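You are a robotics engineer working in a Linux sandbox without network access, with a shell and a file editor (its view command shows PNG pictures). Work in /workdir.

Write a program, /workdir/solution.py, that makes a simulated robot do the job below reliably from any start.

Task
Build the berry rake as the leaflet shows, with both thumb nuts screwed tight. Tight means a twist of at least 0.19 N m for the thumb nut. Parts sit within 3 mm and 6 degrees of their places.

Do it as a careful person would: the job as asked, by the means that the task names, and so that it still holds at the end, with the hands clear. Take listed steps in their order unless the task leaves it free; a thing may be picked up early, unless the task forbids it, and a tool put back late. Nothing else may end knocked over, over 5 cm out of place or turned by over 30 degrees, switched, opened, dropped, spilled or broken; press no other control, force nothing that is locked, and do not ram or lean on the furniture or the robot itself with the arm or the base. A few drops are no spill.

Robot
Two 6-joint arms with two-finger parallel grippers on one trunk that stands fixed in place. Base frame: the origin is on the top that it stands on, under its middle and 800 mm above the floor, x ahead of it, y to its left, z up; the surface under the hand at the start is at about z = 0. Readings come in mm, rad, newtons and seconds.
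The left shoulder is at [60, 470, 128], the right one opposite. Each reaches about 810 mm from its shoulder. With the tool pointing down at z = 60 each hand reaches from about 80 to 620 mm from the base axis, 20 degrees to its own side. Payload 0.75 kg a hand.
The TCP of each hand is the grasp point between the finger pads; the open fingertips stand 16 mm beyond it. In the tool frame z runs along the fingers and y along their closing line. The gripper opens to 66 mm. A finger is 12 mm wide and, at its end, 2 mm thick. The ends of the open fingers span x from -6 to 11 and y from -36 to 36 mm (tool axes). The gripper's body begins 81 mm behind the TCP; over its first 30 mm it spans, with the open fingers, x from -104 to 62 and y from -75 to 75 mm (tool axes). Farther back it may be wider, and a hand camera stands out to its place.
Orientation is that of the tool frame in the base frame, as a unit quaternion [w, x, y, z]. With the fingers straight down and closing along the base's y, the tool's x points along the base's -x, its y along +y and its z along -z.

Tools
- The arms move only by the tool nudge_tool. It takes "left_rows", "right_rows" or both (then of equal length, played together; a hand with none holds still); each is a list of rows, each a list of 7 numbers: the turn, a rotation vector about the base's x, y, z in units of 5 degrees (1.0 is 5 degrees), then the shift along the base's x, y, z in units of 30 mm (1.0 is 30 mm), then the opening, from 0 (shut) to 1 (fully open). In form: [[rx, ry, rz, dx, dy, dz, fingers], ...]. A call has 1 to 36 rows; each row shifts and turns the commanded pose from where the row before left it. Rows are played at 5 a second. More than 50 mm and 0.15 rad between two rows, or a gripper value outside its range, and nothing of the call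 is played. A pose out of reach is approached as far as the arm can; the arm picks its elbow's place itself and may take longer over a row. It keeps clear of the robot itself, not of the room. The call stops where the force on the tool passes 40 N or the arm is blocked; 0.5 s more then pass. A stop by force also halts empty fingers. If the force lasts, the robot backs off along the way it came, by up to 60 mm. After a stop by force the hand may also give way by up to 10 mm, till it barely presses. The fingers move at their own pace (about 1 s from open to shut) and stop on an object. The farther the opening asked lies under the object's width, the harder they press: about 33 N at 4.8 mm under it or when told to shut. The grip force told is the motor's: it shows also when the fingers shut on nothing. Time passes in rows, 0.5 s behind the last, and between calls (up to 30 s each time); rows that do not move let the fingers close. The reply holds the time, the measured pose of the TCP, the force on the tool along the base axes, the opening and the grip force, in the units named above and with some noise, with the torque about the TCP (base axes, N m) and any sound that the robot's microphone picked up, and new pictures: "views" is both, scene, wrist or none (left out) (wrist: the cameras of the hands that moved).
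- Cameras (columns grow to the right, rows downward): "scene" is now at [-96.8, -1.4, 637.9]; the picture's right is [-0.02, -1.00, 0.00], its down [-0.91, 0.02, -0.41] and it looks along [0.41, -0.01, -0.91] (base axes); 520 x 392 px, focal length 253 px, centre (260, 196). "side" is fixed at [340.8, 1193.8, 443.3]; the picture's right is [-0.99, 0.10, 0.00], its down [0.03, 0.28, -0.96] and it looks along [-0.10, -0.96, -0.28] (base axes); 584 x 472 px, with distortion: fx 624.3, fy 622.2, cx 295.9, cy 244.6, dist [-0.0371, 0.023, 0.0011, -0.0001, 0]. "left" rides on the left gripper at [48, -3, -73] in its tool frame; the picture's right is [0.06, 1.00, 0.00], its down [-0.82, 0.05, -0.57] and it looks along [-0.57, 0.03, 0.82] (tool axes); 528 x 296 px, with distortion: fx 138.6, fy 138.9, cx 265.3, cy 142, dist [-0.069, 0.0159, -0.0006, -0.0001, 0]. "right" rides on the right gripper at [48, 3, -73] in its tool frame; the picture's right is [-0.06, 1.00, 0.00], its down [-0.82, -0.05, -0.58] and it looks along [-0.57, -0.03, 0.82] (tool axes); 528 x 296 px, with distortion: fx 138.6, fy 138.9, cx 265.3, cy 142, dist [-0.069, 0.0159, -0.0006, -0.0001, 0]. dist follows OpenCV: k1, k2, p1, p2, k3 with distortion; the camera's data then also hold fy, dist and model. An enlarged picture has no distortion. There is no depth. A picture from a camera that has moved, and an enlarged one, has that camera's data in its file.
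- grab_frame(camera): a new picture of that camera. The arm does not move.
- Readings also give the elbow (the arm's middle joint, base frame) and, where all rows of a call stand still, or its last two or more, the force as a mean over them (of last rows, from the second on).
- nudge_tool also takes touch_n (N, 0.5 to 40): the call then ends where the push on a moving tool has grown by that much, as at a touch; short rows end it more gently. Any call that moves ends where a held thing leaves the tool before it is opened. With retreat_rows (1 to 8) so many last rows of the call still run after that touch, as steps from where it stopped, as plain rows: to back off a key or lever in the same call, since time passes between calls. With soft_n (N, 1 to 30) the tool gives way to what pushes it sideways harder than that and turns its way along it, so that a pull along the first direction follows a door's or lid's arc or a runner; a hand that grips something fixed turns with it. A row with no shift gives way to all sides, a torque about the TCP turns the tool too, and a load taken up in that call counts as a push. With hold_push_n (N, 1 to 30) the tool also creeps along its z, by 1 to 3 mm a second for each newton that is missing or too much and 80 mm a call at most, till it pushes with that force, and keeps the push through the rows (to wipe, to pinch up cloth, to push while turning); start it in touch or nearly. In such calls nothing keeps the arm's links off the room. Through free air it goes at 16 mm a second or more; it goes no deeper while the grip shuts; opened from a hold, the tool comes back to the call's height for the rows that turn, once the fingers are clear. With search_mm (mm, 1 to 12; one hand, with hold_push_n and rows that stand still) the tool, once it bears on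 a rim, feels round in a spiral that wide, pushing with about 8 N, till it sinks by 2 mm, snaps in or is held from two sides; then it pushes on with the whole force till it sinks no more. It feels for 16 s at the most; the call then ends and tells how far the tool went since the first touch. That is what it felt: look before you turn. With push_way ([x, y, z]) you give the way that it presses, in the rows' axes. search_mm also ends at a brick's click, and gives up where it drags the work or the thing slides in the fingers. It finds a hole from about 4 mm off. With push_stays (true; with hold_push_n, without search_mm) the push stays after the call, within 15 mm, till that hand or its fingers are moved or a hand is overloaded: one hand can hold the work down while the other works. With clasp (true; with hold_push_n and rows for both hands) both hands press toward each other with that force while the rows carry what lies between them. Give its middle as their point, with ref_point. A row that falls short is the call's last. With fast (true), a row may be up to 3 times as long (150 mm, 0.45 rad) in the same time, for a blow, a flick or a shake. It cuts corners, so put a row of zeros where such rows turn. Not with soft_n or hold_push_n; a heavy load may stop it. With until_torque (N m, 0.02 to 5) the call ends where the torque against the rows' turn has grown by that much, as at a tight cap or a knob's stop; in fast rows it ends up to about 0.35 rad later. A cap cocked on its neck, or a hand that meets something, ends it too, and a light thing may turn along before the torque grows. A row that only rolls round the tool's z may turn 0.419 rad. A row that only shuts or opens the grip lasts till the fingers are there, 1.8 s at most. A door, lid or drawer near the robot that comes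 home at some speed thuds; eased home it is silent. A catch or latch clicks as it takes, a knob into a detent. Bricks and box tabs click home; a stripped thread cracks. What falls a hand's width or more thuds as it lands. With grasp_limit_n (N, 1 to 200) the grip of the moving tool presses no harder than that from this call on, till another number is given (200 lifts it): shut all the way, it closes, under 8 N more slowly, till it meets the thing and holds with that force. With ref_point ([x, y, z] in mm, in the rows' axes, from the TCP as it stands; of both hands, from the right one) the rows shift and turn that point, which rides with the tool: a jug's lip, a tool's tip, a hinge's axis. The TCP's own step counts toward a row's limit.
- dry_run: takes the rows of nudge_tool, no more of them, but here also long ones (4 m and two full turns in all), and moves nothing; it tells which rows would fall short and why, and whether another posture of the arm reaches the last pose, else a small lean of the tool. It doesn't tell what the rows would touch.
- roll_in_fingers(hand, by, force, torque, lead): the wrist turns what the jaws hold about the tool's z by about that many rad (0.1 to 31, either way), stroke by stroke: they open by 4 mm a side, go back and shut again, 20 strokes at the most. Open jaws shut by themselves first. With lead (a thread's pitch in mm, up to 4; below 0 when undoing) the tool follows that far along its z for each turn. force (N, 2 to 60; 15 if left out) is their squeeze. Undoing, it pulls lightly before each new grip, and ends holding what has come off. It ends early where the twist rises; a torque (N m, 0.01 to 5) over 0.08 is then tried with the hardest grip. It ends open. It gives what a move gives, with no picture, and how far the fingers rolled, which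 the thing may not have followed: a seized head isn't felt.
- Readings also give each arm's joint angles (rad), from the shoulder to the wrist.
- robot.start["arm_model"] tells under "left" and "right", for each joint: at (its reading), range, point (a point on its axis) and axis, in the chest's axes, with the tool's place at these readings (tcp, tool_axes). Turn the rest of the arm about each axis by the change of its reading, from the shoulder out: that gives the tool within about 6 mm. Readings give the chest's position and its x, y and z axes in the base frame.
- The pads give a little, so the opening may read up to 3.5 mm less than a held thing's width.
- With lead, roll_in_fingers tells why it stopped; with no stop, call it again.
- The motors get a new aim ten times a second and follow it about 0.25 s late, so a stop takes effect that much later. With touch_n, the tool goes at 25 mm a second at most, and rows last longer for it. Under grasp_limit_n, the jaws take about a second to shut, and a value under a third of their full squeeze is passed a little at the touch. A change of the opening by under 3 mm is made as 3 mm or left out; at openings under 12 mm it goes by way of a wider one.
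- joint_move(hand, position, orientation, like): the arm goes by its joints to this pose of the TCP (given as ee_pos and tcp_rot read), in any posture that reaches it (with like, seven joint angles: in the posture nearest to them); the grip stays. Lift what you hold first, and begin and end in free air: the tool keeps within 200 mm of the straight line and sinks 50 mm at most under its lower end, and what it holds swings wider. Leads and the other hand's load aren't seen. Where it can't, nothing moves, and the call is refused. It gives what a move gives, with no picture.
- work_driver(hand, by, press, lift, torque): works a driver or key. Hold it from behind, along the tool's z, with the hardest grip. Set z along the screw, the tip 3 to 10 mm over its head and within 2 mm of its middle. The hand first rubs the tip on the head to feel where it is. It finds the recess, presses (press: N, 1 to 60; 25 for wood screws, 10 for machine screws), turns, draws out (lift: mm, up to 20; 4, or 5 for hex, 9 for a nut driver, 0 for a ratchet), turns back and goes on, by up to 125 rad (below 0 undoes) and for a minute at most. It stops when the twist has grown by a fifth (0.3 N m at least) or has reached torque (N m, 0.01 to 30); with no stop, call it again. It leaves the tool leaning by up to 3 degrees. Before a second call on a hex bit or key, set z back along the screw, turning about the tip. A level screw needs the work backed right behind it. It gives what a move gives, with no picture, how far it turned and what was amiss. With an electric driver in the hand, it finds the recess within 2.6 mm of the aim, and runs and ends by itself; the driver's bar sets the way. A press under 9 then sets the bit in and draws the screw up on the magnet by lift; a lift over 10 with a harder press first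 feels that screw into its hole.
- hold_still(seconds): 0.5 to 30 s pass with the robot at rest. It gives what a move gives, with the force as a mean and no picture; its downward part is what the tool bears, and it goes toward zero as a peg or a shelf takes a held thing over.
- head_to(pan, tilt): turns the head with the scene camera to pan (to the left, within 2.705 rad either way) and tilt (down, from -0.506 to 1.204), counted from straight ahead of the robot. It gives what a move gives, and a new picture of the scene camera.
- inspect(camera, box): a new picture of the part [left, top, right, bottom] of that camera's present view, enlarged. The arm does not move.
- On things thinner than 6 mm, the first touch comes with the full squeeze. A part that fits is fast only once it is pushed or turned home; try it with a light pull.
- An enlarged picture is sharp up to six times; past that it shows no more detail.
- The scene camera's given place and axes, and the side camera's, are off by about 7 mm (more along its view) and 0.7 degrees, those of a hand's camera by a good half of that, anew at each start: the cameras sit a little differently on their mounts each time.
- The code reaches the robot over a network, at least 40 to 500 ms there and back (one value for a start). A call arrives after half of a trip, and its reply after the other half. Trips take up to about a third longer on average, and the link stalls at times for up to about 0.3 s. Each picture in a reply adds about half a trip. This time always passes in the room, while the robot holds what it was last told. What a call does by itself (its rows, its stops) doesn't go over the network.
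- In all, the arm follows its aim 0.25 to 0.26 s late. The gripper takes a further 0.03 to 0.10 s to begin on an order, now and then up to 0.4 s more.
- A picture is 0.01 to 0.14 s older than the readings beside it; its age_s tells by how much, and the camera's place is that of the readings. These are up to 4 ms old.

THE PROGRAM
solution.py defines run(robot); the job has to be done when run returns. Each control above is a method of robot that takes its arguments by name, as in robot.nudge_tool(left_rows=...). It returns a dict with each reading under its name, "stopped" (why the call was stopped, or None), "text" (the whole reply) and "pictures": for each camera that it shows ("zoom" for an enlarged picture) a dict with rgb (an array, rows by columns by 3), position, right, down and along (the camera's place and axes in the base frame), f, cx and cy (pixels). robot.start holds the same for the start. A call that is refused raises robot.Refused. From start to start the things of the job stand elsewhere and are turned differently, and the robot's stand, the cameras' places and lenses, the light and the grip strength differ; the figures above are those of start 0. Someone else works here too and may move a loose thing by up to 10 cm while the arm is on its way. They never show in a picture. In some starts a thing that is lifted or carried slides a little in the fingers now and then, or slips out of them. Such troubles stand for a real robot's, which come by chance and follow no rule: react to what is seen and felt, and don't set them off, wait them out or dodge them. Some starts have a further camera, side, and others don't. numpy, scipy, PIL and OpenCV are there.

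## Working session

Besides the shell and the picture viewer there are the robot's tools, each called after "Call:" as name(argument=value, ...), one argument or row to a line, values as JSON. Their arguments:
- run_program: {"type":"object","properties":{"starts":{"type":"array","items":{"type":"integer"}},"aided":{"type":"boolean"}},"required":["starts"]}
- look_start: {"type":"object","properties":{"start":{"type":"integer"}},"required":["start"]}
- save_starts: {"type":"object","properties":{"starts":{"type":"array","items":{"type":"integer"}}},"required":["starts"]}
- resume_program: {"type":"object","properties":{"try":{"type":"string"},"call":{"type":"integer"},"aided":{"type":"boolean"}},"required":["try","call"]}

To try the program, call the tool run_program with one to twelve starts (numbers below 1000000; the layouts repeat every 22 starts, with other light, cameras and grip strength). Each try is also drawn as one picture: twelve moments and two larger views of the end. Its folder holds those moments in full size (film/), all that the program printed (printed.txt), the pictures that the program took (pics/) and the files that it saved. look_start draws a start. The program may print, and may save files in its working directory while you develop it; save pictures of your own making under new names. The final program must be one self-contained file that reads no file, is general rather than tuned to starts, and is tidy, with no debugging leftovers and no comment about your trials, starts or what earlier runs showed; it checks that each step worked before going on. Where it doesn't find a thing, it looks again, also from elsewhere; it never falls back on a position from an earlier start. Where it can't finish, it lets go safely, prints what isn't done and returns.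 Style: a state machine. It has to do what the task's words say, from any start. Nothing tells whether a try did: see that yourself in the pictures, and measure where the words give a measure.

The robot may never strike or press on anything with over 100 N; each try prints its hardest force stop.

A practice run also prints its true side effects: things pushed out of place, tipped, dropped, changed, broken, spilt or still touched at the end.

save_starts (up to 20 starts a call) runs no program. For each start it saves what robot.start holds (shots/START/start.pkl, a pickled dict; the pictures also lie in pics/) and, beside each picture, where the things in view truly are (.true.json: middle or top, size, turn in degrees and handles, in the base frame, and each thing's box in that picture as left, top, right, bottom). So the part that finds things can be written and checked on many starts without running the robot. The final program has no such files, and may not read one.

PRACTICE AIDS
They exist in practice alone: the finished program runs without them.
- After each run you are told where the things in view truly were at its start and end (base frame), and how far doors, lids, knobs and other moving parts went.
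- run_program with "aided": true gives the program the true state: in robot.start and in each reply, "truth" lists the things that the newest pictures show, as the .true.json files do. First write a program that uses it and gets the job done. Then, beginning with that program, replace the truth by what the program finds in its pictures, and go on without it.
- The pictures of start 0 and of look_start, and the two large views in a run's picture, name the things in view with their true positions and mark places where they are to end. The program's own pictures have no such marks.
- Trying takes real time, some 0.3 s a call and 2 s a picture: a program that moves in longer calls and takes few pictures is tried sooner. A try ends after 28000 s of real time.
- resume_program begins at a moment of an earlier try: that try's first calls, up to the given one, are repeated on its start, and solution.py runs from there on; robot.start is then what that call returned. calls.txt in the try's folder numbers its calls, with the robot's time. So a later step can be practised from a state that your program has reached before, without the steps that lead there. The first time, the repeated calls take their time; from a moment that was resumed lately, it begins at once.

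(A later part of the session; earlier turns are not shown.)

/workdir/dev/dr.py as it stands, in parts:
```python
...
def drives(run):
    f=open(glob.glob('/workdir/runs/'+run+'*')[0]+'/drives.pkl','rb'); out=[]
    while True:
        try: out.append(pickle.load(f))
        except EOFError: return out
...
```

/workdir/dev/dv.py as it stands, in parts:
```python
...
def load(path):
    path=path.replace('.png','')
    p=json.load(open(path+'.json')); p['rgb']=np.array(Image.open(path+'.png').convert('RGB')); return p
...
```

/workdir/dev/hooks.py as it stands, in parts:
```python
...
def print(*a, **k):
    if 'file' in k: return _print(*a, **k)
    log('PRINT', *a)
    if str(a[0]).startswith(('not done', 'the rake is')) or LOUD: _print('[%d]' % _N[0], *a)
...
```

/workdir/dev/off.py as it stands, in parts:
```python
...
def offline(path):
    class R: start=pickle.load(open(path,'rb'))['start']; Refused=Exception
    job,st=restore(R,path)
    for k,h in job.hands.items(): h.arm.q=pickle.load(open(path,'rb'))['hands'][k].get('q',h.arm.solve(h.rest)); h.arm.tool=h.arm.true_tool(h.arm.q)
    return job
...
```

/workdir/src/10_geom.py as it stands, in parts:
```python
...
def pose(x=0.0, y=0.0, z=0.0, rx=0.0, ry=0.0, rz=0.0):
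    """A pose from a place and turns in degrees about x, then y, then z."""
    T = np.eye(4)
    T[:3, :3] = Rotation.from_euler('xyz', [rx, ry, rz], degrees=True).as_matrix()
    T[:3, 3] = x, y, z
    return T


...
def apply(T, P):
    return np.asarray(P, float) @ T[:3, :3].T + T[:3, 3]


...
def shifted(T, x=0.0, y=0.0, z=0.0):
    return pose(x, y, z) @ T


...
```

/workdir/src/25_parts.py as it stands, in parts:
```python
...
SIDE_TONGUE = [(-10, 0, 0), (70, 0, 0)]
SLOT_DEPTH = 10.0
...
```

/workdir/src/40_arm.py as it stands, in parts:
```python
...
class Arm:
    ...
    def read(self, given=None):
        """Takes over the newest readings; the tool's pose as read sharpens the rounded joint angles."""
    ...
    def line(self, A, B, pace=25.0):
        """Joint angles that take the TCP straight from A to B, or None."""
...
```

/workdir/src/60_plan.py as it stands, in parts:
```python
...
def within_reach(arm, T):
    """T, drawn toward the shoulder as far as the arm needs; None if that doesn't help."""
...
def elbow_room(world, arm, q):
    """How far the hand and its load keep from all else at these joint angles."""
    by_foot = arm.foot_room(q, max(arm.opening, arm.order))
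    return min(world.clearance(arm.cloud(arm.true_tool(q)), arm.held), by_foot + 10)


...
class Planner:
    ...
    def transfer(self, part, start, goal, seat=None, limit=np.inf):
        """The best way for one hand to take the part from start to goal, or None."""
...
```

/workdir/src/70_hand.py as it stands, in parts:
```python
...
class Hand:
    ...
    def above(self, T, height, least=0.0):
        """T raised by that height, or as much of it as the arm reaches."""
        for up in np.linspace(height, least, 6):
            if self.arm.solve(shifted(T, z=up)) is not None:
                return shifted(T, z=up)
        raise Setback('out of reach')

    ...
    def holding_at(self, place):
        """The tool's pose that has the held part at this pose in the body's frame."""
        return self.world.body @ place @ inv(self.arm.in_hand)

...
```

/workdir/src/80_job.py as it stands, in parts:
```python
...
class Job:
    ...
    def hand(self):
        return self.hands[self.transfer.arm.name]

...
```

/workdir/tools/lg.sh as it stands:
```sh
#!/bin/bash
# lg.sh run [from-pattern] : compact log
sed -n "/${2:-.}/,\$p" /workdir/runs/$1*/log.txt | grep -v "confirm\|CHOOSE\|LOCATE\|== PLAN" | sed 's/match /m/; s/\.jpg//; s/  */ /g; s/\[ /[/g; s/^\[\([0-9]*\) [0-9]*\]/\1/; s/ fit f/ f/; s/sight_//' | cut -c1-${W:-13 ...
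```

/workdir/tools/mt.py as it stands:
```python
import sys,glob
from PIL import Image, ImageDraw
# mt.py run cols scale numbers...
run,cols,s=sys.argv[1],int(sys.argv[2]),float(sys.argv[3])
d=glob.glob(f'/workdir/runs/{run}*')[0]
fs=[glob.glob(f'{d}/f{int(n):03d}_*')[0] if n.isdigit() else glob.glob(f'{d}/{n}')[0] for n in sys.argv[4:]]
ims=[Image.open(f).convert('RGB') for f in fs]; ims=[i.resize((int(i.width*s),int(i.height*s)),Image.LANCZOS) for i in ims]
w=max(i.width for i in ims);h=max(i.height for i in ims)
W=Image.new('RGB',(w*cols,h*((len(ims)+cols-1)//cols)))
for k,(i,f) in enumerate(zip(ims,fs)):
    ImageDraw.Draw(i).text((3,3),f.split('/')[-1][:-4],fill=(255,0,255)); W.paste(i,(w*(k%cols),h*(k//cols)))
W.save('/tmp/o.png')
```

```bash
cd /workdir && python3 tools/mt.py 041_start114 3 0.62 62 63 64 66 67 68 71 73 74; python3 - <<'E'
import pickle,numpy as np,sys
sys.path.insert(0,'/workdir')
np.set_printoptions(suppress=True,precision=1,linewidth=200)
f=open('/workdir/runs/041_start114/drives.pkl','rb')
while 1:
    try:d=pickle.load(f)
    except Exception: break
    if 196<=d['n']<=214: print(d['n'],d['who'],d['rows'],d['aim0'][:3,3],d['aim1'][:3,3],d['aim1'][:3,2],d['F'])
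E
```

```text
196 settle 1 [300.2  10.5  85. ] [299.3   9.6  86.6] [ 0. -0. -1.] [-2.9 -4.6 -2.1]
198 move 6 [299.3   9.6  86.6] [299.3   9.6 121.1] [ 0. -0. -1.] [-0.7 -0.8 -4.6]
200 hover 13 [299.3   9.6 121.1] [ 211.6 -164.1  378.2] [ 0. -0. -1.] [ 0.4 -2.1 -6. ]
201 hover 3 [ 211.6 -164.1  378.2] [ 284.9 -141.7  364.5] [ 0.1 -0.  -1. ] [ -6.   -9.4 -10.9]
202 hover 10 [ 284.9 -141.7  364.5] [ 299.4 -128.3  116.5] [ 0.1 -0.  -1. ] [-1.1  2.7 13. ]
206 move 16 [ 299.4 -128.3  116.5] [ 323.4 -144.4   99.5] [-0.6 -0.  -0.8] [-8.7 -5.8 -1.5]
207 settle 1 [ 323.4 -144.4   99.5] [ 319.2 -140.6  100.8] [-0.6 -0.  -0.8] [6.8 4.9 0.1]
208 settle 1 [ 319.2 -140.6  100.8] [ 317.2 -139.7  103.1] [-0.6 -0.  -0.8] [ 4.   3.6 -2.3]
211 move 6 [ 317.2 -139.7  103.1] [ 318.4 -138.8  134.5] [-0.6 -0.  -0.8] [-1.1 -1.7 -5.3]
212 park 23 [ 318.4 -138.8  134.5] [ 193.5 -467.   311.4] [-0.1 -0.  -1. ] [-0.2  0.7 -3.8]
213 park 1 [ 193.5 -467.   311.4] [ 194.  -468.3  300.6] [-0. -0. -1.] [2.2 1.2 3.9]
```

View /tmp/o.png

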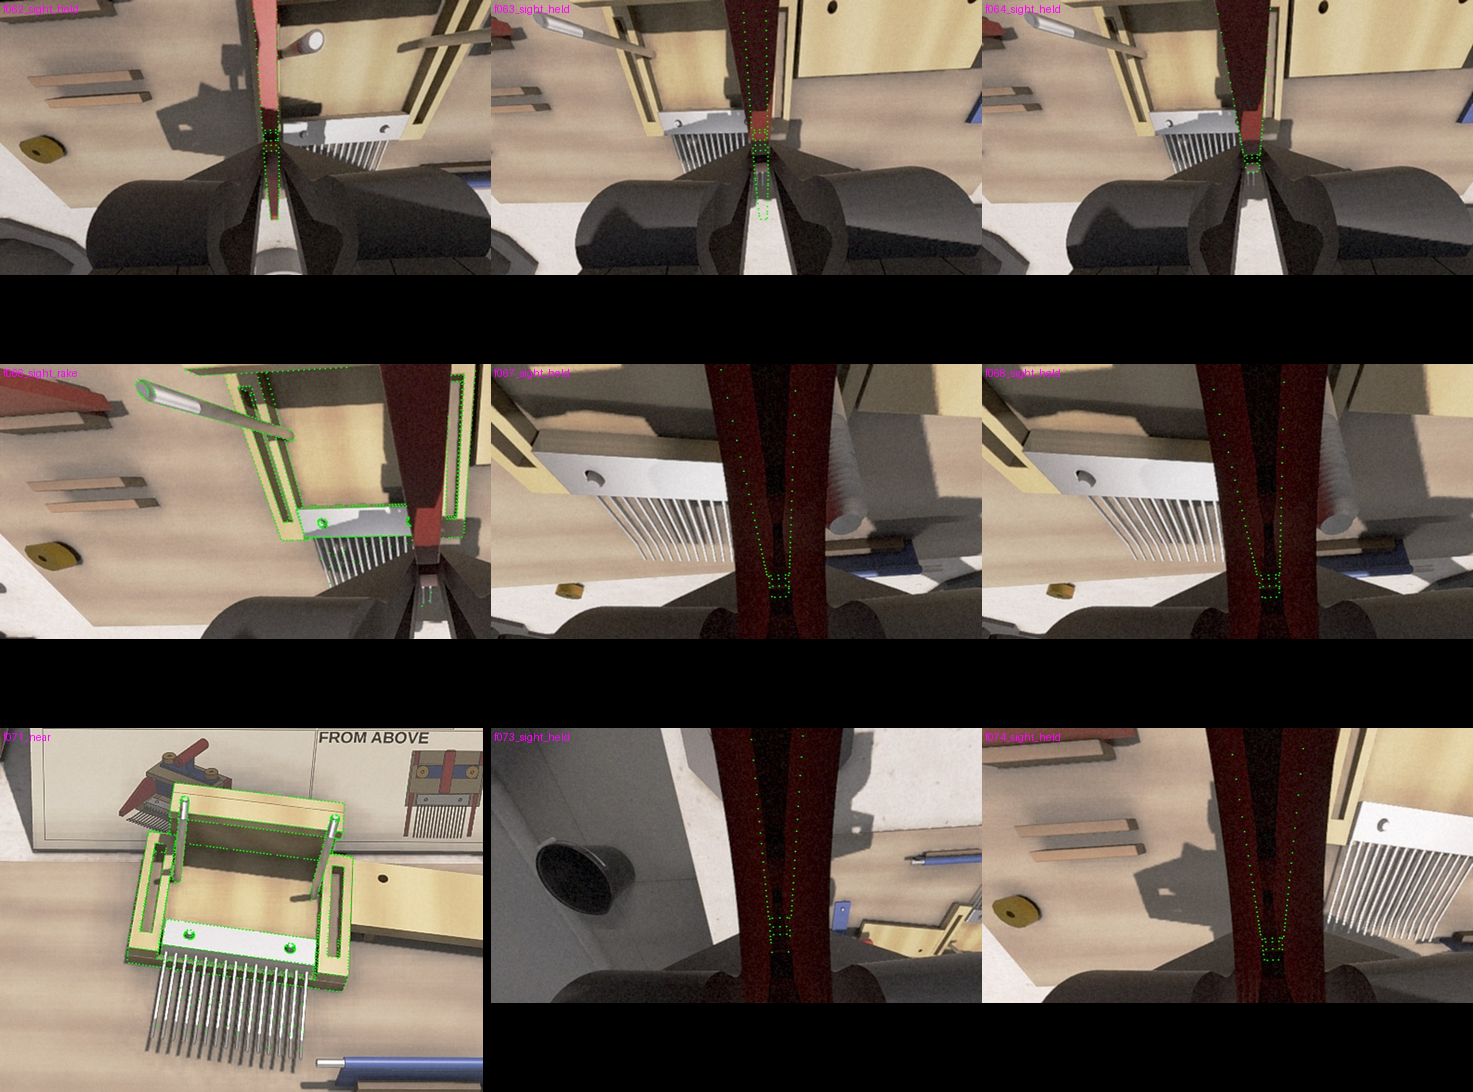

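```bash
cd /workdir && cat dev/off.py | cut -c1-200; cat > dev/rt.py <<'E'
exec(open('/workdir/dev/off.py').read())
E
ls runs/041_start114/state_* | tr '\n' ' '
```

```text
import glob,os,pickle,time
for f in sorted(glob.glob('/workdir/src/*.py')): exec(open(f).read())
os.makedirs('/tmp/off',exist_ok=True); os.chdir('/tmp/off')
exec(open('/workdir/dev/hooks.py').read())
print=_print
def offline(path):
    class R: start=pickle.load(open(path,'rb'))['start']; Refused=Exception
    job,st=restore(R,path)
    for k,h in job.hands.items(): h.arm.q=pickle.load(open(path,'rb'))['hands'][k].get('q',h.arm.solve(h.rest)); h.arm.tool=h.arm.true_tool(h.arm.q)
    return job
import json
exec(open('/workdir/dev/dv.py').read().split('\n',3)[3])
def zooms(run):
    d=glob.glob('/workdir/runs/'+run)[0]
    calls=[l.split() for l in open(d+'/calls.txt')]
    ins=[int(c[0]) for c in calls if c[3]=='inspect']
    zs=sorted(glob.glob(d+'/pics/*_zoom.png'),key=lambda f:int(f.split('/')[-1].split('_')[0]))
    return dict(zip(ins,zs))
def handview(arm,path):
    p=load(path); T=camera_pose(p)@inv(arm.given_mount)
    q=arm.solve(T); q=arm.q if q is None else q
    for _ in range(10):
        C,J,_=arm.chain(q); q=q+np.linalg.lstsq(J,twist_between(C,T),rcond=None)[0]
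    arm.q=q; arm.tool=arm.true_tool(q)
    return View(p,arm.tool@arm.mount())
runs/041_start114/state_125.pkl runs/041_start114/state_127.pkl runs/041_start114/state_134.pkl runs/041_start114/state_145.pkl runs/041_start114/state_174.pkl runs/041_start114/state_176.pkl runs/041_start114/state_182.pkl runs/041_start114/state_199.pkl runs/041_start114/state_210.pkl runs/041_start114/state_217.pkl runs/041_start114/state_230.pkl runs/041_start114/state_236.pkl runs/041_start114/state_248.pkl runs/041_start114/state_254.pkl runs/041_start114/state_267.pkl runs/041_start114/state_273.pkl runs/041_start114/state_285.pkl runs/041_start114/state_291.pkl runs/041_start114/state_303.pkl runs/041_start114/state_309.pkl runs/041_start114/state_321.pkl runs/041_start114/state_327.pkl runs/041_start114/state_339.pkl runs/041_start114/state_345.pkl runs/041_start114/state_358.pkl runs/041_start114/state_364.pkl runs/041_start114/state_377.pkl runs/041_start114/state_383.pkl runs/041_start114/state_397.pkl runs/041_start114/state_403.pkl runs/041_start114/state_74.pkl runs/041_start114/state_77.pkl runs/041_start114/state_99.pkl 
```

```bash
cd /workdir && cat > dev/rt.py <<'E'
exec(open('/workdir/dev/off.py').read())
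job=offline('/workdir/runs/041_start114/state_199.pkl'); hand=job.hand; arm=hand.arm; world=job.world
seat=job.transfer.seat; front=SIDE_TONGUE[0]
place=seat @ pose(front[0] + 4, 0, SLOT_DEPTH) @ pose(ry=-5) @ pose(-front[0])
goal=hand.above(hand.holding_at(place),26,6)
print(arm.tool[:3,3],goal[:3,3],np.linalg.norm(apply(arm.tool,(0,0,-200))-arm.error[9:12]-arm.shoulder))
for extra in (0, 15, 30, 45, 60, 80, 105, 135, 170, 210, 260, 320):
    height = min(arm.tool[2, 3], goal[2, 3]) + extra
    up, over = (within_reach(arm, shifted(T, z=max(0, height - T[2, 3]))) for T in (arm.tool, goal))
    if up is None or over is None: continue
    legs = [arm.line(None, up), arm.line(up, over, 30), arm.line(over, goal)]
    print(extra,up[:3,3].round(0),round(elbow_room(world,arm,arm.q),1),[l and [round(elbow_room(world,arm,q)) for q in l] for l in legs])
E
python3 dev/rt.py
```

```text
[304.78   7.17 105.32] [ 304.82 -124.63  122.05] 569.6640563080754
0 [305.   7. 105.] 1.0 [[1], [-3, -4, -3, -2, 1], [1]]
15 [305.   7. 120.] 1.0 [[1], [-3, -4, -3, -3, -3, 1], [1]]
30 [305.   7. 135.] 1.0 [[1, 1], [-1, -2, -3, -2, -1, 1], [1]]
45 [305.   7. 150.] 1.0 [[1, 8], [1, 10, 11, 12, -1, 9], [1, 1]]
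60 [305.   7. 165.] 1.0 [[1, 3, 9], [1, 22, 26, 21, -1, 9], [8, 1]]
80 [305.   7. 185.] 1.0 [[1, 3, 9, 14], [12, 20, 30, 30, 21, 15, 18], [9, 7, 1]]
105 [296. -11. 210.] 1.0 [[-3, 2, 1, 15, 30], [30, 30, 30, 30, 30, 30], [20, 9, 8, 1]]
135 [289. -24. 240.] 1.0 [[-3, 1, 1, 20, 30, 30], [30, 30, 30, 30, 30], [30, 24, 9, 9, 1]]
170 [271. -60. 275.] 1.0 [[-2, 0, 4, 19, 30, 30, 30, 30], [30, 30, 30], [30, 30, 30, 20, 9, 8, 1]]
210 [259. -82. 315.] 1.0 [[-1, -1, 5, 20, 30, 30, 30, 30, 30, 30], [30, 30, 30], [30, 30, 30, 30, 25, 9, 9, 1]]
260 [ 218. -162.  365.] 1.0 [[-1, 5, 16, 30, 30, 30, 30, 30, 30, 30, 30, 30, 30], [30, 30, 30], [30, 30, 30, 30, 30, 30, 29, 12, 10, 1]]
```

```bash
cd /workdir && W=140 tools/lg.sh 041_start118 "PICK comb" | grep -v "sink\|relax" | head -150 | cut -c1-110 | awk 'NR>8' | head -125
```

```text
93 f029_held m0.62 n 189 [0.31 -0.03 -0.01 0.07 0.1 -0.44]
93 == FIT 
94 STOPPED nudge_tool stopped in row 4 (right hand): the held thing left the tool; the commanded pose is now t
94 PRINT fit: the right arm was stopped: stopped in row 4 (right hand): the held thing left the tool; the comm
94 == RECOVER 
98 f030_near m0.68 n 952 [-0.05 -0.01 -0.06 0.25 -0.04 -0.27]
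98 body [330.9 -152.9 13. ] yaw 0.1 tilt 0.0
105 identify f033_identify comb m0.63 n 275 [118.41 -32.82 6.77] yaw 14 tilt 0
105 == PICK comb right cost 0.0 lean 0 yaw 104 ->[287.4 -152.9 23. ] tilt 0
109 f034_part m0.63 n 194 [-0.85 1.94 0.03 -0.26 -1.05 1.41]
109 f035_match m0.69 n 188 [-0.43 -0.63 0.14 0.06 -0.14 -0.11]
109 f036_match m0.64 n 188 [-0.37 0.33 -0.01 -0.04 -0.02 -0.09]
109 other way up 0.11
109 == PICK comb right cost 13.9 lean 138 yaw 102 ->None tilt 178
113 f037_part m0.65 n 183 [-0.22 -1.09 0.1 0.25 -0.01 -0.74]
113 f038_match m0.62 n 181 [0.37 0.01 -0.08 -0.02 0.19 -0.04]
113 f039_match m0.65 n 184 [-0.06 -0.09 -0.02 0.01 -0.01 0.07]
113 other way up -0.10
115 f040_part m0.68 n 144 [1.1 -1.16 -0.12 0.77 0.43 -0.86]
117 f041_part m0.57 n 208 [-0.12 0.6 0.13 0.27 -0.43 0.44]
118 grip 29.8 -> 30.0 force 0
123 grip 0.0 -> 21.5 force 23
125 f042_held m0.41 n 214 [0.23 -0.47 -0.57 -0.09 -0.27 0.07]
125 wide held 0.44 [0.34 -0.5 -0.04 0. -0.08 0.32]
125 == HAND_OVER 
125 take over ('left', np.float64(8.2), array([220., -6., 159.]), array([0., 0., 10.]), array([0. , -0.67, -0.
129 f043_held m0.50 n 218 [-0.48 0.03 0.58 0.06 -0.4 0.09]
132 f044_part m0.64 n 206 [0.53 0.21 2.82 -1.51 1.42 -0.94]
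134 f045_part m0.61 n 210 [0. 0.06 -0.13 -0.14 0.07 0.17]
137 grip 0.0 -> 21.5 force 23
138 grip 30.5 -> 30.5 force 0
142 f046_held m0.56 n 190 [0.06 -0.06 0.29 -0.15 0.19 -0.19]
142 == FIT 
146 f047_held m0.64 n 406 [0.14 -0.32 0.09 -0.02 0.43 0.02]
147 f048_rake m0.69 n 651 [0.08 -0.09 -0.05 -1.04 -0.26 0.04]
147 body [329.9 -153.1 13.1] yaw 0.0 tilt 0.1
151 f049_held m0.63 n 407 [-0.01 -0.1 -0.02 0.02 -0.22 -0.03]
152 f050_rake m0.63 n 459 [0.12 -0.02 -0. -0.12 -0.11 -0.16]
152 body [329.8 -153.1 12.9] yaw 0.0 tilt 0.1
154 settle True 2 [[0.1, -0.5, 0.6], [0.1, -0.5, 0.8]]
165 f051_held m0.64 n 182 [0.28 -0.08 0.04 -0.07 0.45 0.11]
165 heights [4.8 5.3]
171 settle True 6 [[0.3, -0.4, -0.2], [0.3, -0.4, 0.2]]
180 f052_held m0.64 n 182 [-0.07 -0.01 -0.11 -0.03 -0.04 0.04]
180 heights [4.5 5.3]
186 settle True 6 [[-0.3, 0.2, -0.5], [-0.5, 0.2, -0.2]]
194 f053_held m0.64 n 194 [0.19 0.06 -0.03 -0. 0.2 -0.09]
194 heights [7.7 8. ]
200 f054_held m0.64 n 413 [-0.29 -0. -0.02 0.07 -0.52 -0.08]
201 f055_rake m0.67 n 732 [0.12 -0.02 0.17 1.2 -1.19 0.04]
201 body [331. -154.2 13. ] yaw 0.2 tilt 0.1
206 f056_held m0.61 n 408 [-0.22 -0.06 0. 0.03 -0.05 0.16]
207 f057_rake m0.64 n 438 [0.1 0. 0. -0.21 -0.04 -0.03]
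207 body [330.8 -154.2 13. ] yaw 0.2 tilt 0.1
211 settle True 4 [[-0.3, 0.5, 0.7], [-0.4, 0.5, 0.6]]
223 f058_held m0.64 n 180 [0.18 -0.01 0.02 -0.02 0.39 0.03]
223 heights [4.7 4.5]
229 settle True 6 [[0.4, -0.2, 0.1], [0.5, -0.2, 0.1]]
238 f059_held m0.63 n 182 [0.17 -0.12 -0.12 -0.03 0.01 -0.03]
238 heights [4.1 4.1]
245 settle True 7 [[-0.0, 0.5, -0.4], [-0.3, 0.5, -0.9]]
252 f060_held m0.63 n 183 [-0.04 -0.01 -0.09 -0.04 0.1 -0.02]
252 heights [4.8 5. ]
258 f061_held m0.63 n 411 [-0.25 0.08 0. 0.07 -0.44 -0.11]
259 f062_rake m0.68 n 697 [0.11 -0.02 -0.12 0.81 -0.36 -0.04]
259 body [331.6 -154.5 13. ] yaw 0.0 tilt 0.1
266 settle True 6 [[0.8, -0.4, -0.8], [0.8, -0.4, -1.0]]
268 f063_held m0.63 n 411 [-0.29 0.06 -0.13 0.01 -0.21 -0.09]
269 f064_rake m0.62 n 449 [0.12 -0.03 0.02 -0.2 -0.23 -0.17]
269 body [331.4 -154.7 12.9] yaw 0.1 tilt 0.1
272 settle True 3 [[0.4, -0.2, -0.4], [0.3, -0.2, -0.3]]
286 f065_held m0.65 n 180 [0.22 -0.34 -0.37 -0.03 0.18 0.07]
286 heights [3.3 3.8]
289 settle True 3 [[-0.0, 0.3, -0.4], [-0.3, 0.3, -0.6]]
297 f066_held m0.63 n 184 [-0.06 0.04 -0.06 -0.05 0.23 0.04]
297 heights [5.1 5.4]
303 settle True 6 [[0.5, 0.0, -0.2], [0.3, 0.0, 0.0]]
311 f067_held m0.66 n 182 [-0.15 -0.07 -0.06 0.01 -0.3 -0.01]
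311 heights [4. 4.9]
317 f068_held m0.64 n 415 [-0.19 0.15 0.06 0.05 -0.12 -0.08]
318 f069_rake m0.67 n 717 [0.11 -0.02 -0.54 0.73 -0.49 0.02]
318 body [332.1 -155.1 13. ] yaw -0.5 tilt 0.1
322 f070_held m0.62 n 417 [-0.05 0.01 -0.02 -0.03 0.04 0.01]
323 f071_rake m0.61 n 444 [0.13 -0.03 0.03 -0.35 -0.21 0.06]
323 body [331.8 -155.3 13.1] yaw -0.4 tilt 0.1
325 settle True 2 [[-0.2, -0.3, 0.4], [-0.2, -0.3, 0.5]]
337 f072_held m0.64 n 183 [0.11 0.08 0.16 -0.05 0.01 0.06]
337 heights [4. 4.6]
344 settle True 7 [[0.4, -0.1, -0.7], [0.3, -0.1, -0.2]]
353 f073_held m0.66 n 182 [0.2 -0.09 0.04 0.03 0.15 -0.03]
353 heights [4.2 5.1]
357 settle True 4 [[0.3, 0.0, -0.2], [0.1, 0.0, 0.2]]
364 f074_held m0.65 n 183 [-0.13 0.03 -0.05 0. -0.02 0.01]
364 heights [4.2 4.9]
370 f075_held m0.64 n 414 [-0.01 -0. 0.01 0.03 -0.22 -0.06]
371 f076_rake m0.67 n 725 [0.11 -0.04 -0.5 1.34 -0.62 0.03]
371 body [333.2 -155.9 13. ] yaw -1.0 tilt 0.1
377 f077_held m0.62 n 417 [-0.23 0.04 -0.01 0. -0.07 -0.01]
378 f078_rake m0.65 n 453 [0.14 -0.07 0.08 -0.09 -0.03 -0.02]
378 body [333.1 -155.8 13. ] yaw -0.9 tilt 0.1
379 settle True 1 [[0.2, -0.2, 0.9], [0.2, -0.2, 0.9]]
392 f079_held m0.62 n 176 [0.07 -0.04 -0.12 -0.04 0.17 0.07]
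392 heights [3.1 3.7]
398 settle True 6 [[0.1, -0.4, 0.0], [-0.0, -0.4, 0.0]]
405 f080_held m0.63 n 179 [-0.19 -0.11 -0.19 -0.03 0.28 0.16]
405 heights [3.5 4. ]
413 settle True 8 [[0.2, 0.1, 0.0], [0.0, 0.1, -0.1]]
420 f081_held m0.62 n 180 [-0.13 0.12 0.08 0.03 0.17 -0.07]
420 heights [3.8 3.9]
425 f082_held m0.64 n 415 [-0.07 -0.09 0.03 0.02 -0.62 -0.16]
426 f083_rake m0.68 n 708 [0.14 -0.02 -0.12 0.37 0.65 -0.09]
426 body [333.5 -155.1 12.9] yaw -1.0 tilt 0.1
431 f084_held m0.63 n 415 [0.02 -0.03 -0. -0.04 0.06 0.08]
432 f085_rake m0.61 n 450 [0.12 -0.04 -0.02 -0.07 -0.29 -0.14]
432 body [333.5 -155.3 12.9] yaw -1.1 tilt 0.1
439 settle True 7 [[-0.2, -0.1, 0.2], [-0.2, -0.1, 0.6]]
451 f086_held m0.61 n 179 [-0.02 0.08 -0.07 -0.01 0.33 0.07]
451 heights [3.6 4.4]
456 settle True 5 [[0.3, -0.3, 0.1], [0.3, -0.3, 0.2]]
463 f087_held m0.60 n 182 [0.08 -0.07 0. -0.01 -0.06 -0.12]
463 heights [3.8 3.8]
470 settle True 7 [[-0.4, 0.2, -0.4], [-0.3, 0.2, -0.9]]
477 f088_held m0.58 n 181 [-0.17 -0.04 -0.04 -0.02 -0. 0.11]
477 heights [4.6 3.7]
478 PRINT fit: the comb does not go on
```

```bash
cd /workdir && wc -l src/*.py && cat src/60_plan.py
```

```text
   200 src/10_geom.py
   283 src/20_vision.py
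   149 src/25_parts.py
   231 src/30_kinds.py
   345 src/40_arm.py
   212 src/50_head.py
   225 src/60_plan.py
   569 src/70_hand.py
   359 src/80_job.py
  2573 total


# ---------------------------------------------------------------- planning

# The seat tells that the goal is in the rake; with no goal, the part is lifted for the other hand to take.
Transfer = namedtuple('Transfer', 'cost part arm pinch start goal seat')


def within_reach(arm, T):
    """T, drawn toward the shoulder as far as the arm needs; None if that doesn't help."""
    inward = unit(arm.shoulder[:2] - T[:2, 3])
    for distance in (0, 10, 20, 35, 50, 75, 100, 140, 190):
        nearer = shifted(T, *(inward * distance))
        if arm.solve(nearer) is not None:
            return nearer
    return None


def elbow_room(world, arm, q):
    """How far the hand and its load keep from all else at these joint angles."""
    by_foot = arm.foot_room(q, max(arm.opening, arm.order))
    return min(world.clearance(arm.cloud(arm.true_tool(q)), arm.held), by_foot + 10)


def route(world, arm, goal):
    """The lowest way up, across and down to the goal that keeps clear, as three lists of joint angles."""
    room = 18.0 if arm.held is None else 24.0
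    best = (-np.inf, None, 0.0)
    for extra in (0, 15, 30, 45, 60, 80, 105, 135, 170, 210, 260, 320):
        height = min(arm.tool[2, 3], goal[2, 3]) + extra
        up, over = (within_reach(arm, shifted(T, z=max(0, height - T[2, 3]))) for T in (arm.tool, goal))
        if up is None or over is None:
            continue
        legs = [arm.line(None, up), arm.line(up, over, 30), arm.line(over, goal)]
        if all(leg is not None for leg in legs):
            first, last = (min(elbow_room(world, arm, q) - 2, room) for q in (arm.q, legs[2][-1]))
            needs = ((legs[0], first), (legs[0][-1:] + legs[1], room), (legs[2], last))
            spare = min(elbow_room(world, arm, q) - need for leg, need in needs for q in leg)
            best = max(best, (spare, legs, min(9, first - 2, last - 2)), key=lambda b: b[0])
            if spare >= 0:
                break
    spare, legs, least = best
    if room + spare < least:
        raise Setback('no clear way')
    return legs


def effort(world, arm, part, T, pinch, lift):
    """What it costs this arm to hold the part at T with this pinch and lift it; None where it can't."""
    tool = T @ pinch.tool
    if tool[2, 2] > -np.cos(np.radians(50)) or abs(tool[2, 1]) > 0.4:
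        return None
    q = None if arm.solve(shifted(tool, z=lift), 1.0) is None else arm.solve(tool, 1.0)
    if q is None:
        return None
    fingers = gripper_cloud(min(pinch.width + 8, arm.FULL_OPENING))
    gap = min(world.clearance(apply(shifted(tool, z=up), fingers), part) for up in (0, 12, 30))
    by_foot = arm.foot_room(q, pinch.width + 14)
    stretch = np.linalg.norm(apply(tool, (0, 0, -200)) - arm.shoulder)
    strain = max(0, stretch - 550) / 20 + 0.3 * max(0, abs(q[5]) - 2) + 4 * abs(tool[2, 1]) + max(0, 14 - by_foot) / 2
    return None if gap < 1.5 or by_foot < -2 else max(0, 6 - gap) + strain


def alike(part, T):
    """The poses that can't be told from T."""
    return [T @ pose(rz=turn) for turn in part.kind.turns]


def apart(held, pinch):
    """Whether a second gripper can come in to its pinch beside the one that holds the part."""
    first = (held.tool, held.width + 9)
    seconds = [(pinch.tool @ pose(z=-back), pinch.width + 10) for back in (0, 25, 55)]
    pairs = [pair for second in seconds for pair in permutations([first, second])]
    return all(shape.distance(apply(inv(T) @ tool, gripper_cloud(opening))) > 7
               for (tool, opening), other in pairs for shape, T in gripper_shapes(*other))


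class Planner:
    """Chooses hand and pinch for the parts as they lie now."""
    DETOUR = 9.0

    def __init__(self, world, arms, failed=()):
        """failed lists the transfers that have gone wrong; grips like theirs count as dearer."""
        self.world, self.arms, self.known = world, arms, {}
        self.failed = [(plan.arm, plan.start @ plan.pinch.tool) for plan in failed]

    def distrust(self, arm, tool):
        twists = [twist_between(tried, tool) for other, tried in self.failed if other is arm]
        return 3.0 * sum(np.linalg.norm(twist[:3]) < 0.2 and np.linalg.norm(twist[3:]) < 10 for twist in twists)

    def cheapest(self, arm, part, T, pinch, lift):
        """The least effort over the poses like T, with that pose; None if none serves."""
        key = (arm, part, T.tobytes(), id(pinch), lift)
            costs = [(effort(self.world, arm, part, like, pinch, lift), like) for like in alike(part, T)]
            costs = [(cost + self.distrust(arm, like @ pinch.tool) + 2 * (n > 0 and part.shape is not NUT), like)
                     for n, (cost, like) in enumerate(costs) if cost is not None]
            self.known[key] = min(costs, key=lambda c: c[0], default=None)

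    def delivery(self, arm, part, pinch, goal, seat):
        """The effort of setting the part down at the goal, with its pose there and that pose in the rake; or None."""
        lift = 20 if seat is None else part.kind.entry + 10 - pinch.gap
        found = self.cheapest(arm, part, shifted(goal @ pinch.lie, z=pinch.gap), pinch, lift)
        return found and (*found, None if seat is None else inv(self.world.body) @ shifted(found[1], z=-pinch.gap))

    def transfer(self, part, start, goal, seat=None, limit=np.inf):
        """The best way for one hand to take the part from start to goal, or None."""
        best = None
        for pinch in sorted(part.kind.pinches, key=lambda p: p.cost):
            if pinch.cost >= limit or (part.shape is NUT and seat is not None and tilt_of(pinch.tool) < 175):
                continue
            for arm in self.arms:
                taking = self.cheapest(arm, part, start, pinch, 25)
                giving = taking and self.delivery(arm, part, pinch, goal, seat)
                cost = giving and pinch.cost + taking[0] + giving[0]
                if giving and cost < limit:
                    limit, best = cost, Transfer(cost, part, arm, pinch, taking[1], *giving[1:])
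        return best

    def free_places(self, part, turns):
        """Poses in which the part would lie on the board with room around it, the handiest first."""
        world = self.world
        spots = [apply(world.board, (x, y, 0)) for x in (-65, 0) for y in range(-280, 321, 40)]
        spots = [spot for spot in spots if all(np.linalg.norm((spot - arm.shoulder)[:2]) > 225 for arm in self.arms)]
        for spot in sorted(spots, key=lambda spot: np.hypot(spot[0] - 200, spot[1] + 40)):
            for turn in turns:
                T = resting(part.shape, world.board @ turn, spot, BOARD_TOP)
                if (all(map(world.on_board, apply(T, part.shape.corners))) and not world.in_the_way(part, T)
                        and world.room(apply(T, part.shape.cloud), part) > 20):
                    yield T

    def stations(self, part, turns):
        """Places to leave the part for another grip, as (pose, seat or None); a side can only stand in a slot."""
        world = self.world
        if part.shape is SIDE:
            places = [(world.body @ seat, seat) for seat in SIDE_SEATS.values()]
            sides = [p for p in world.parts.values() if p.shape is SIDE and p.T is not None]
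            return [(T, seat) for T, seat in places if all(np.linalg.norm(p.T[:3, 3] - T[:3, 3]) > 20 for p in sides)]
        return [] if part.shape is GATE else [(T, None) for T in islice(self.free_places(part, turns), 8)]

    def way_down(self, arm, pinch):
        """The free place on the board that suits the part in this arm's hand best, held with that pinch; or None."""
        part, as_held = arm.held, frame((pose(ry=180) @ inv(pinch.tool))[:3, :3], np.zeros(3))
        for lie, gap in ((pinch.lie, pinch.gap), (as_held, pinch.gap), (as_held, pinch.gap + 6)):
            turns = [pose(rz=yaw) @ lie for yaw in range(0, 360, 45)]
            places = [shifted(T, z=gap) for T in islice(self.free_places(part, turns), 80)]
            costs = [(effort(self.world, arm, part, T, pinch, 30), T) for T in places]
            costs = [(cost + np.linalg.norm((T - arm.tool)[:2, 3]) / 200, T) for cost, T in costs if cost is not None]
            if costs:
                return min(costs, key=lambda c: c[0])[1]
        return None

    def aside(self, part):
        """A transfer that sets the part down, upright if it can, out of the way."""
        for tilt in (0, 90) if part.shape is NUT else (0,):
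            turns = [pose(ry=tilt, rz=yaw) for yaw in (0, 90, 180, 270)[:1 if part.shape is NUT and not tilt else 4]]
            best = None
            for station, in_rake in self.stations(part, turns):
                best = self.transfer(part, part.T, station, in_rake, np.inf if best is None else best.cost - 1) or best
            if best:
                return best
        return None

    def meeting_place(self, part, giver, held, taker, pinch):
        """A pose of the part in the air at which both hands reach their pinches, each from its own side; or None."""
        a, b = held.tool[:3, 2], pinch.tool[:3, 2]
        up, across = unit(-a - b), unit(a - b)
        fork = frame(np.c_[np.cross(across, up), across, up], (held.tool + pinch.tool)[:3, 3] / 2)
        tools = ((giver, held.tool), (taker, pinch.tool),
                 (giver, held.tool @ pose(z=-50)), (taker, pinch.tool @ pose(z=-55)))
        cloud = np.vstack([part.shape.cloud] + [apply(tool, gripper_cloud(Arm.FULL_OPENING)) for _, tool in tools[:2]])
        for z, x, yaw, tilt in product((160, 200, 250, 300), (220, 170), (0, 35, -35), (0, 15, -15)):
            T = pose(x, 0, z, rx=tilt, rz=yaw + 90 * (1 + giver.side)) @ inv(fork)
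            postures = (arm.solve(T @ tool, 15.0) for arm, tool in tools)
            if all(q is not None and q[4] > 0.42 and abs(q[3]) < 1.7 and abs(q[5]) < 2.8 for q in postures):
                if self.world.clearance(apply(T, cloud), part) > 27:
                    return T
        return None

    def take_over(self, part, giver, held, seat):
        """The best transfer by which the other hand takes the part from the giver to seat or station; or None."""
        taker = next(arm for arm in self.arms if arm is not giver)
        goals = [(0, self.world.body @ seat, seat)]
        goals += [(self.DETOUR, *station) for station in self.stations(part, [pose(rz=yaw) for yaw in (0, 90, -90)])]
        options = [(pinch.cost + extra + giving[0], pinch, giving) for pinch in part.kind.pinches if apart(held, pinch)
                   for extra, goal, in_rake in goals
                   for giving in [self.delivery(taker, part, pinch, goal, in_rake)] if giving]
        tried = set()
        for cost, pinch, giving in sorted(options, key=lambda option: option[0]):
            if id(pinch) not in tried and len(tried) < 8:
                tried.add(id(pinch))
                place = self.meeting_place(part, giver, held, taker, pinch)
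                if place is not None:
                    return Transfer(cost + place[2, 3] / 40, part, taker, pinch, place, *giving[1:])
        return None

    def rescue(self, part, seat):
        """The best way to lift a part that has fallen over: for the other hand to take, or else to lay it clear."""
        takings = [(pinch.cost + taking[0], arm, pinch, taking[1]) for pinch in part.kind.rescues for arm in self.arms
                   for taking in [self.cheapest(arm, part, part.T, pinch, 25)] if taking]
        limit, best = np.inf, None
        for cost, arm, pinch, start in sorted(takings, key=lambda taking: taking[0]):
            second = cost + 4 < limit and self.take_over(part, arm, pinch, seat)
            cost += second.cost if second else 10 * self.DETOUR
            if cost < limit:
                limit, best = cost, Transfer(cost, part, arm, pinch, start, None, None)
        return best

    def step(self, parts, seat):
        """The next transfer toward fitting one of these parts: straight there, by a station or by the other hand."""
        goal = self.world.body @ seat
        plans = [self.transfer(part, part.T, goal, seat) for part in parts]
        best = min(filter(None, plans), key=lambda plan: plan.cost, default=None)
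        limit = np.inf if best is None else best.cost - self.DETOUR
        for part in parts:
            turns = [pose(rz=yaw) for yaw in ((0,) if part.shape is NUT else (0, 90, -90))]
            for station, in_rake in self.stations(part, turns) if limit > 0 else ():
                second = self.transfer(part, station, goal, seat, limit)
                first = second and self.transfer(part, part.T, station, in_rake, limit - second.cost)
                if first:
                    limit, best = first.cost + second.cost - 1, first
        for part in parts:
            best = best or self.aside(part) or self.rescue(part, seat)
        return best
```

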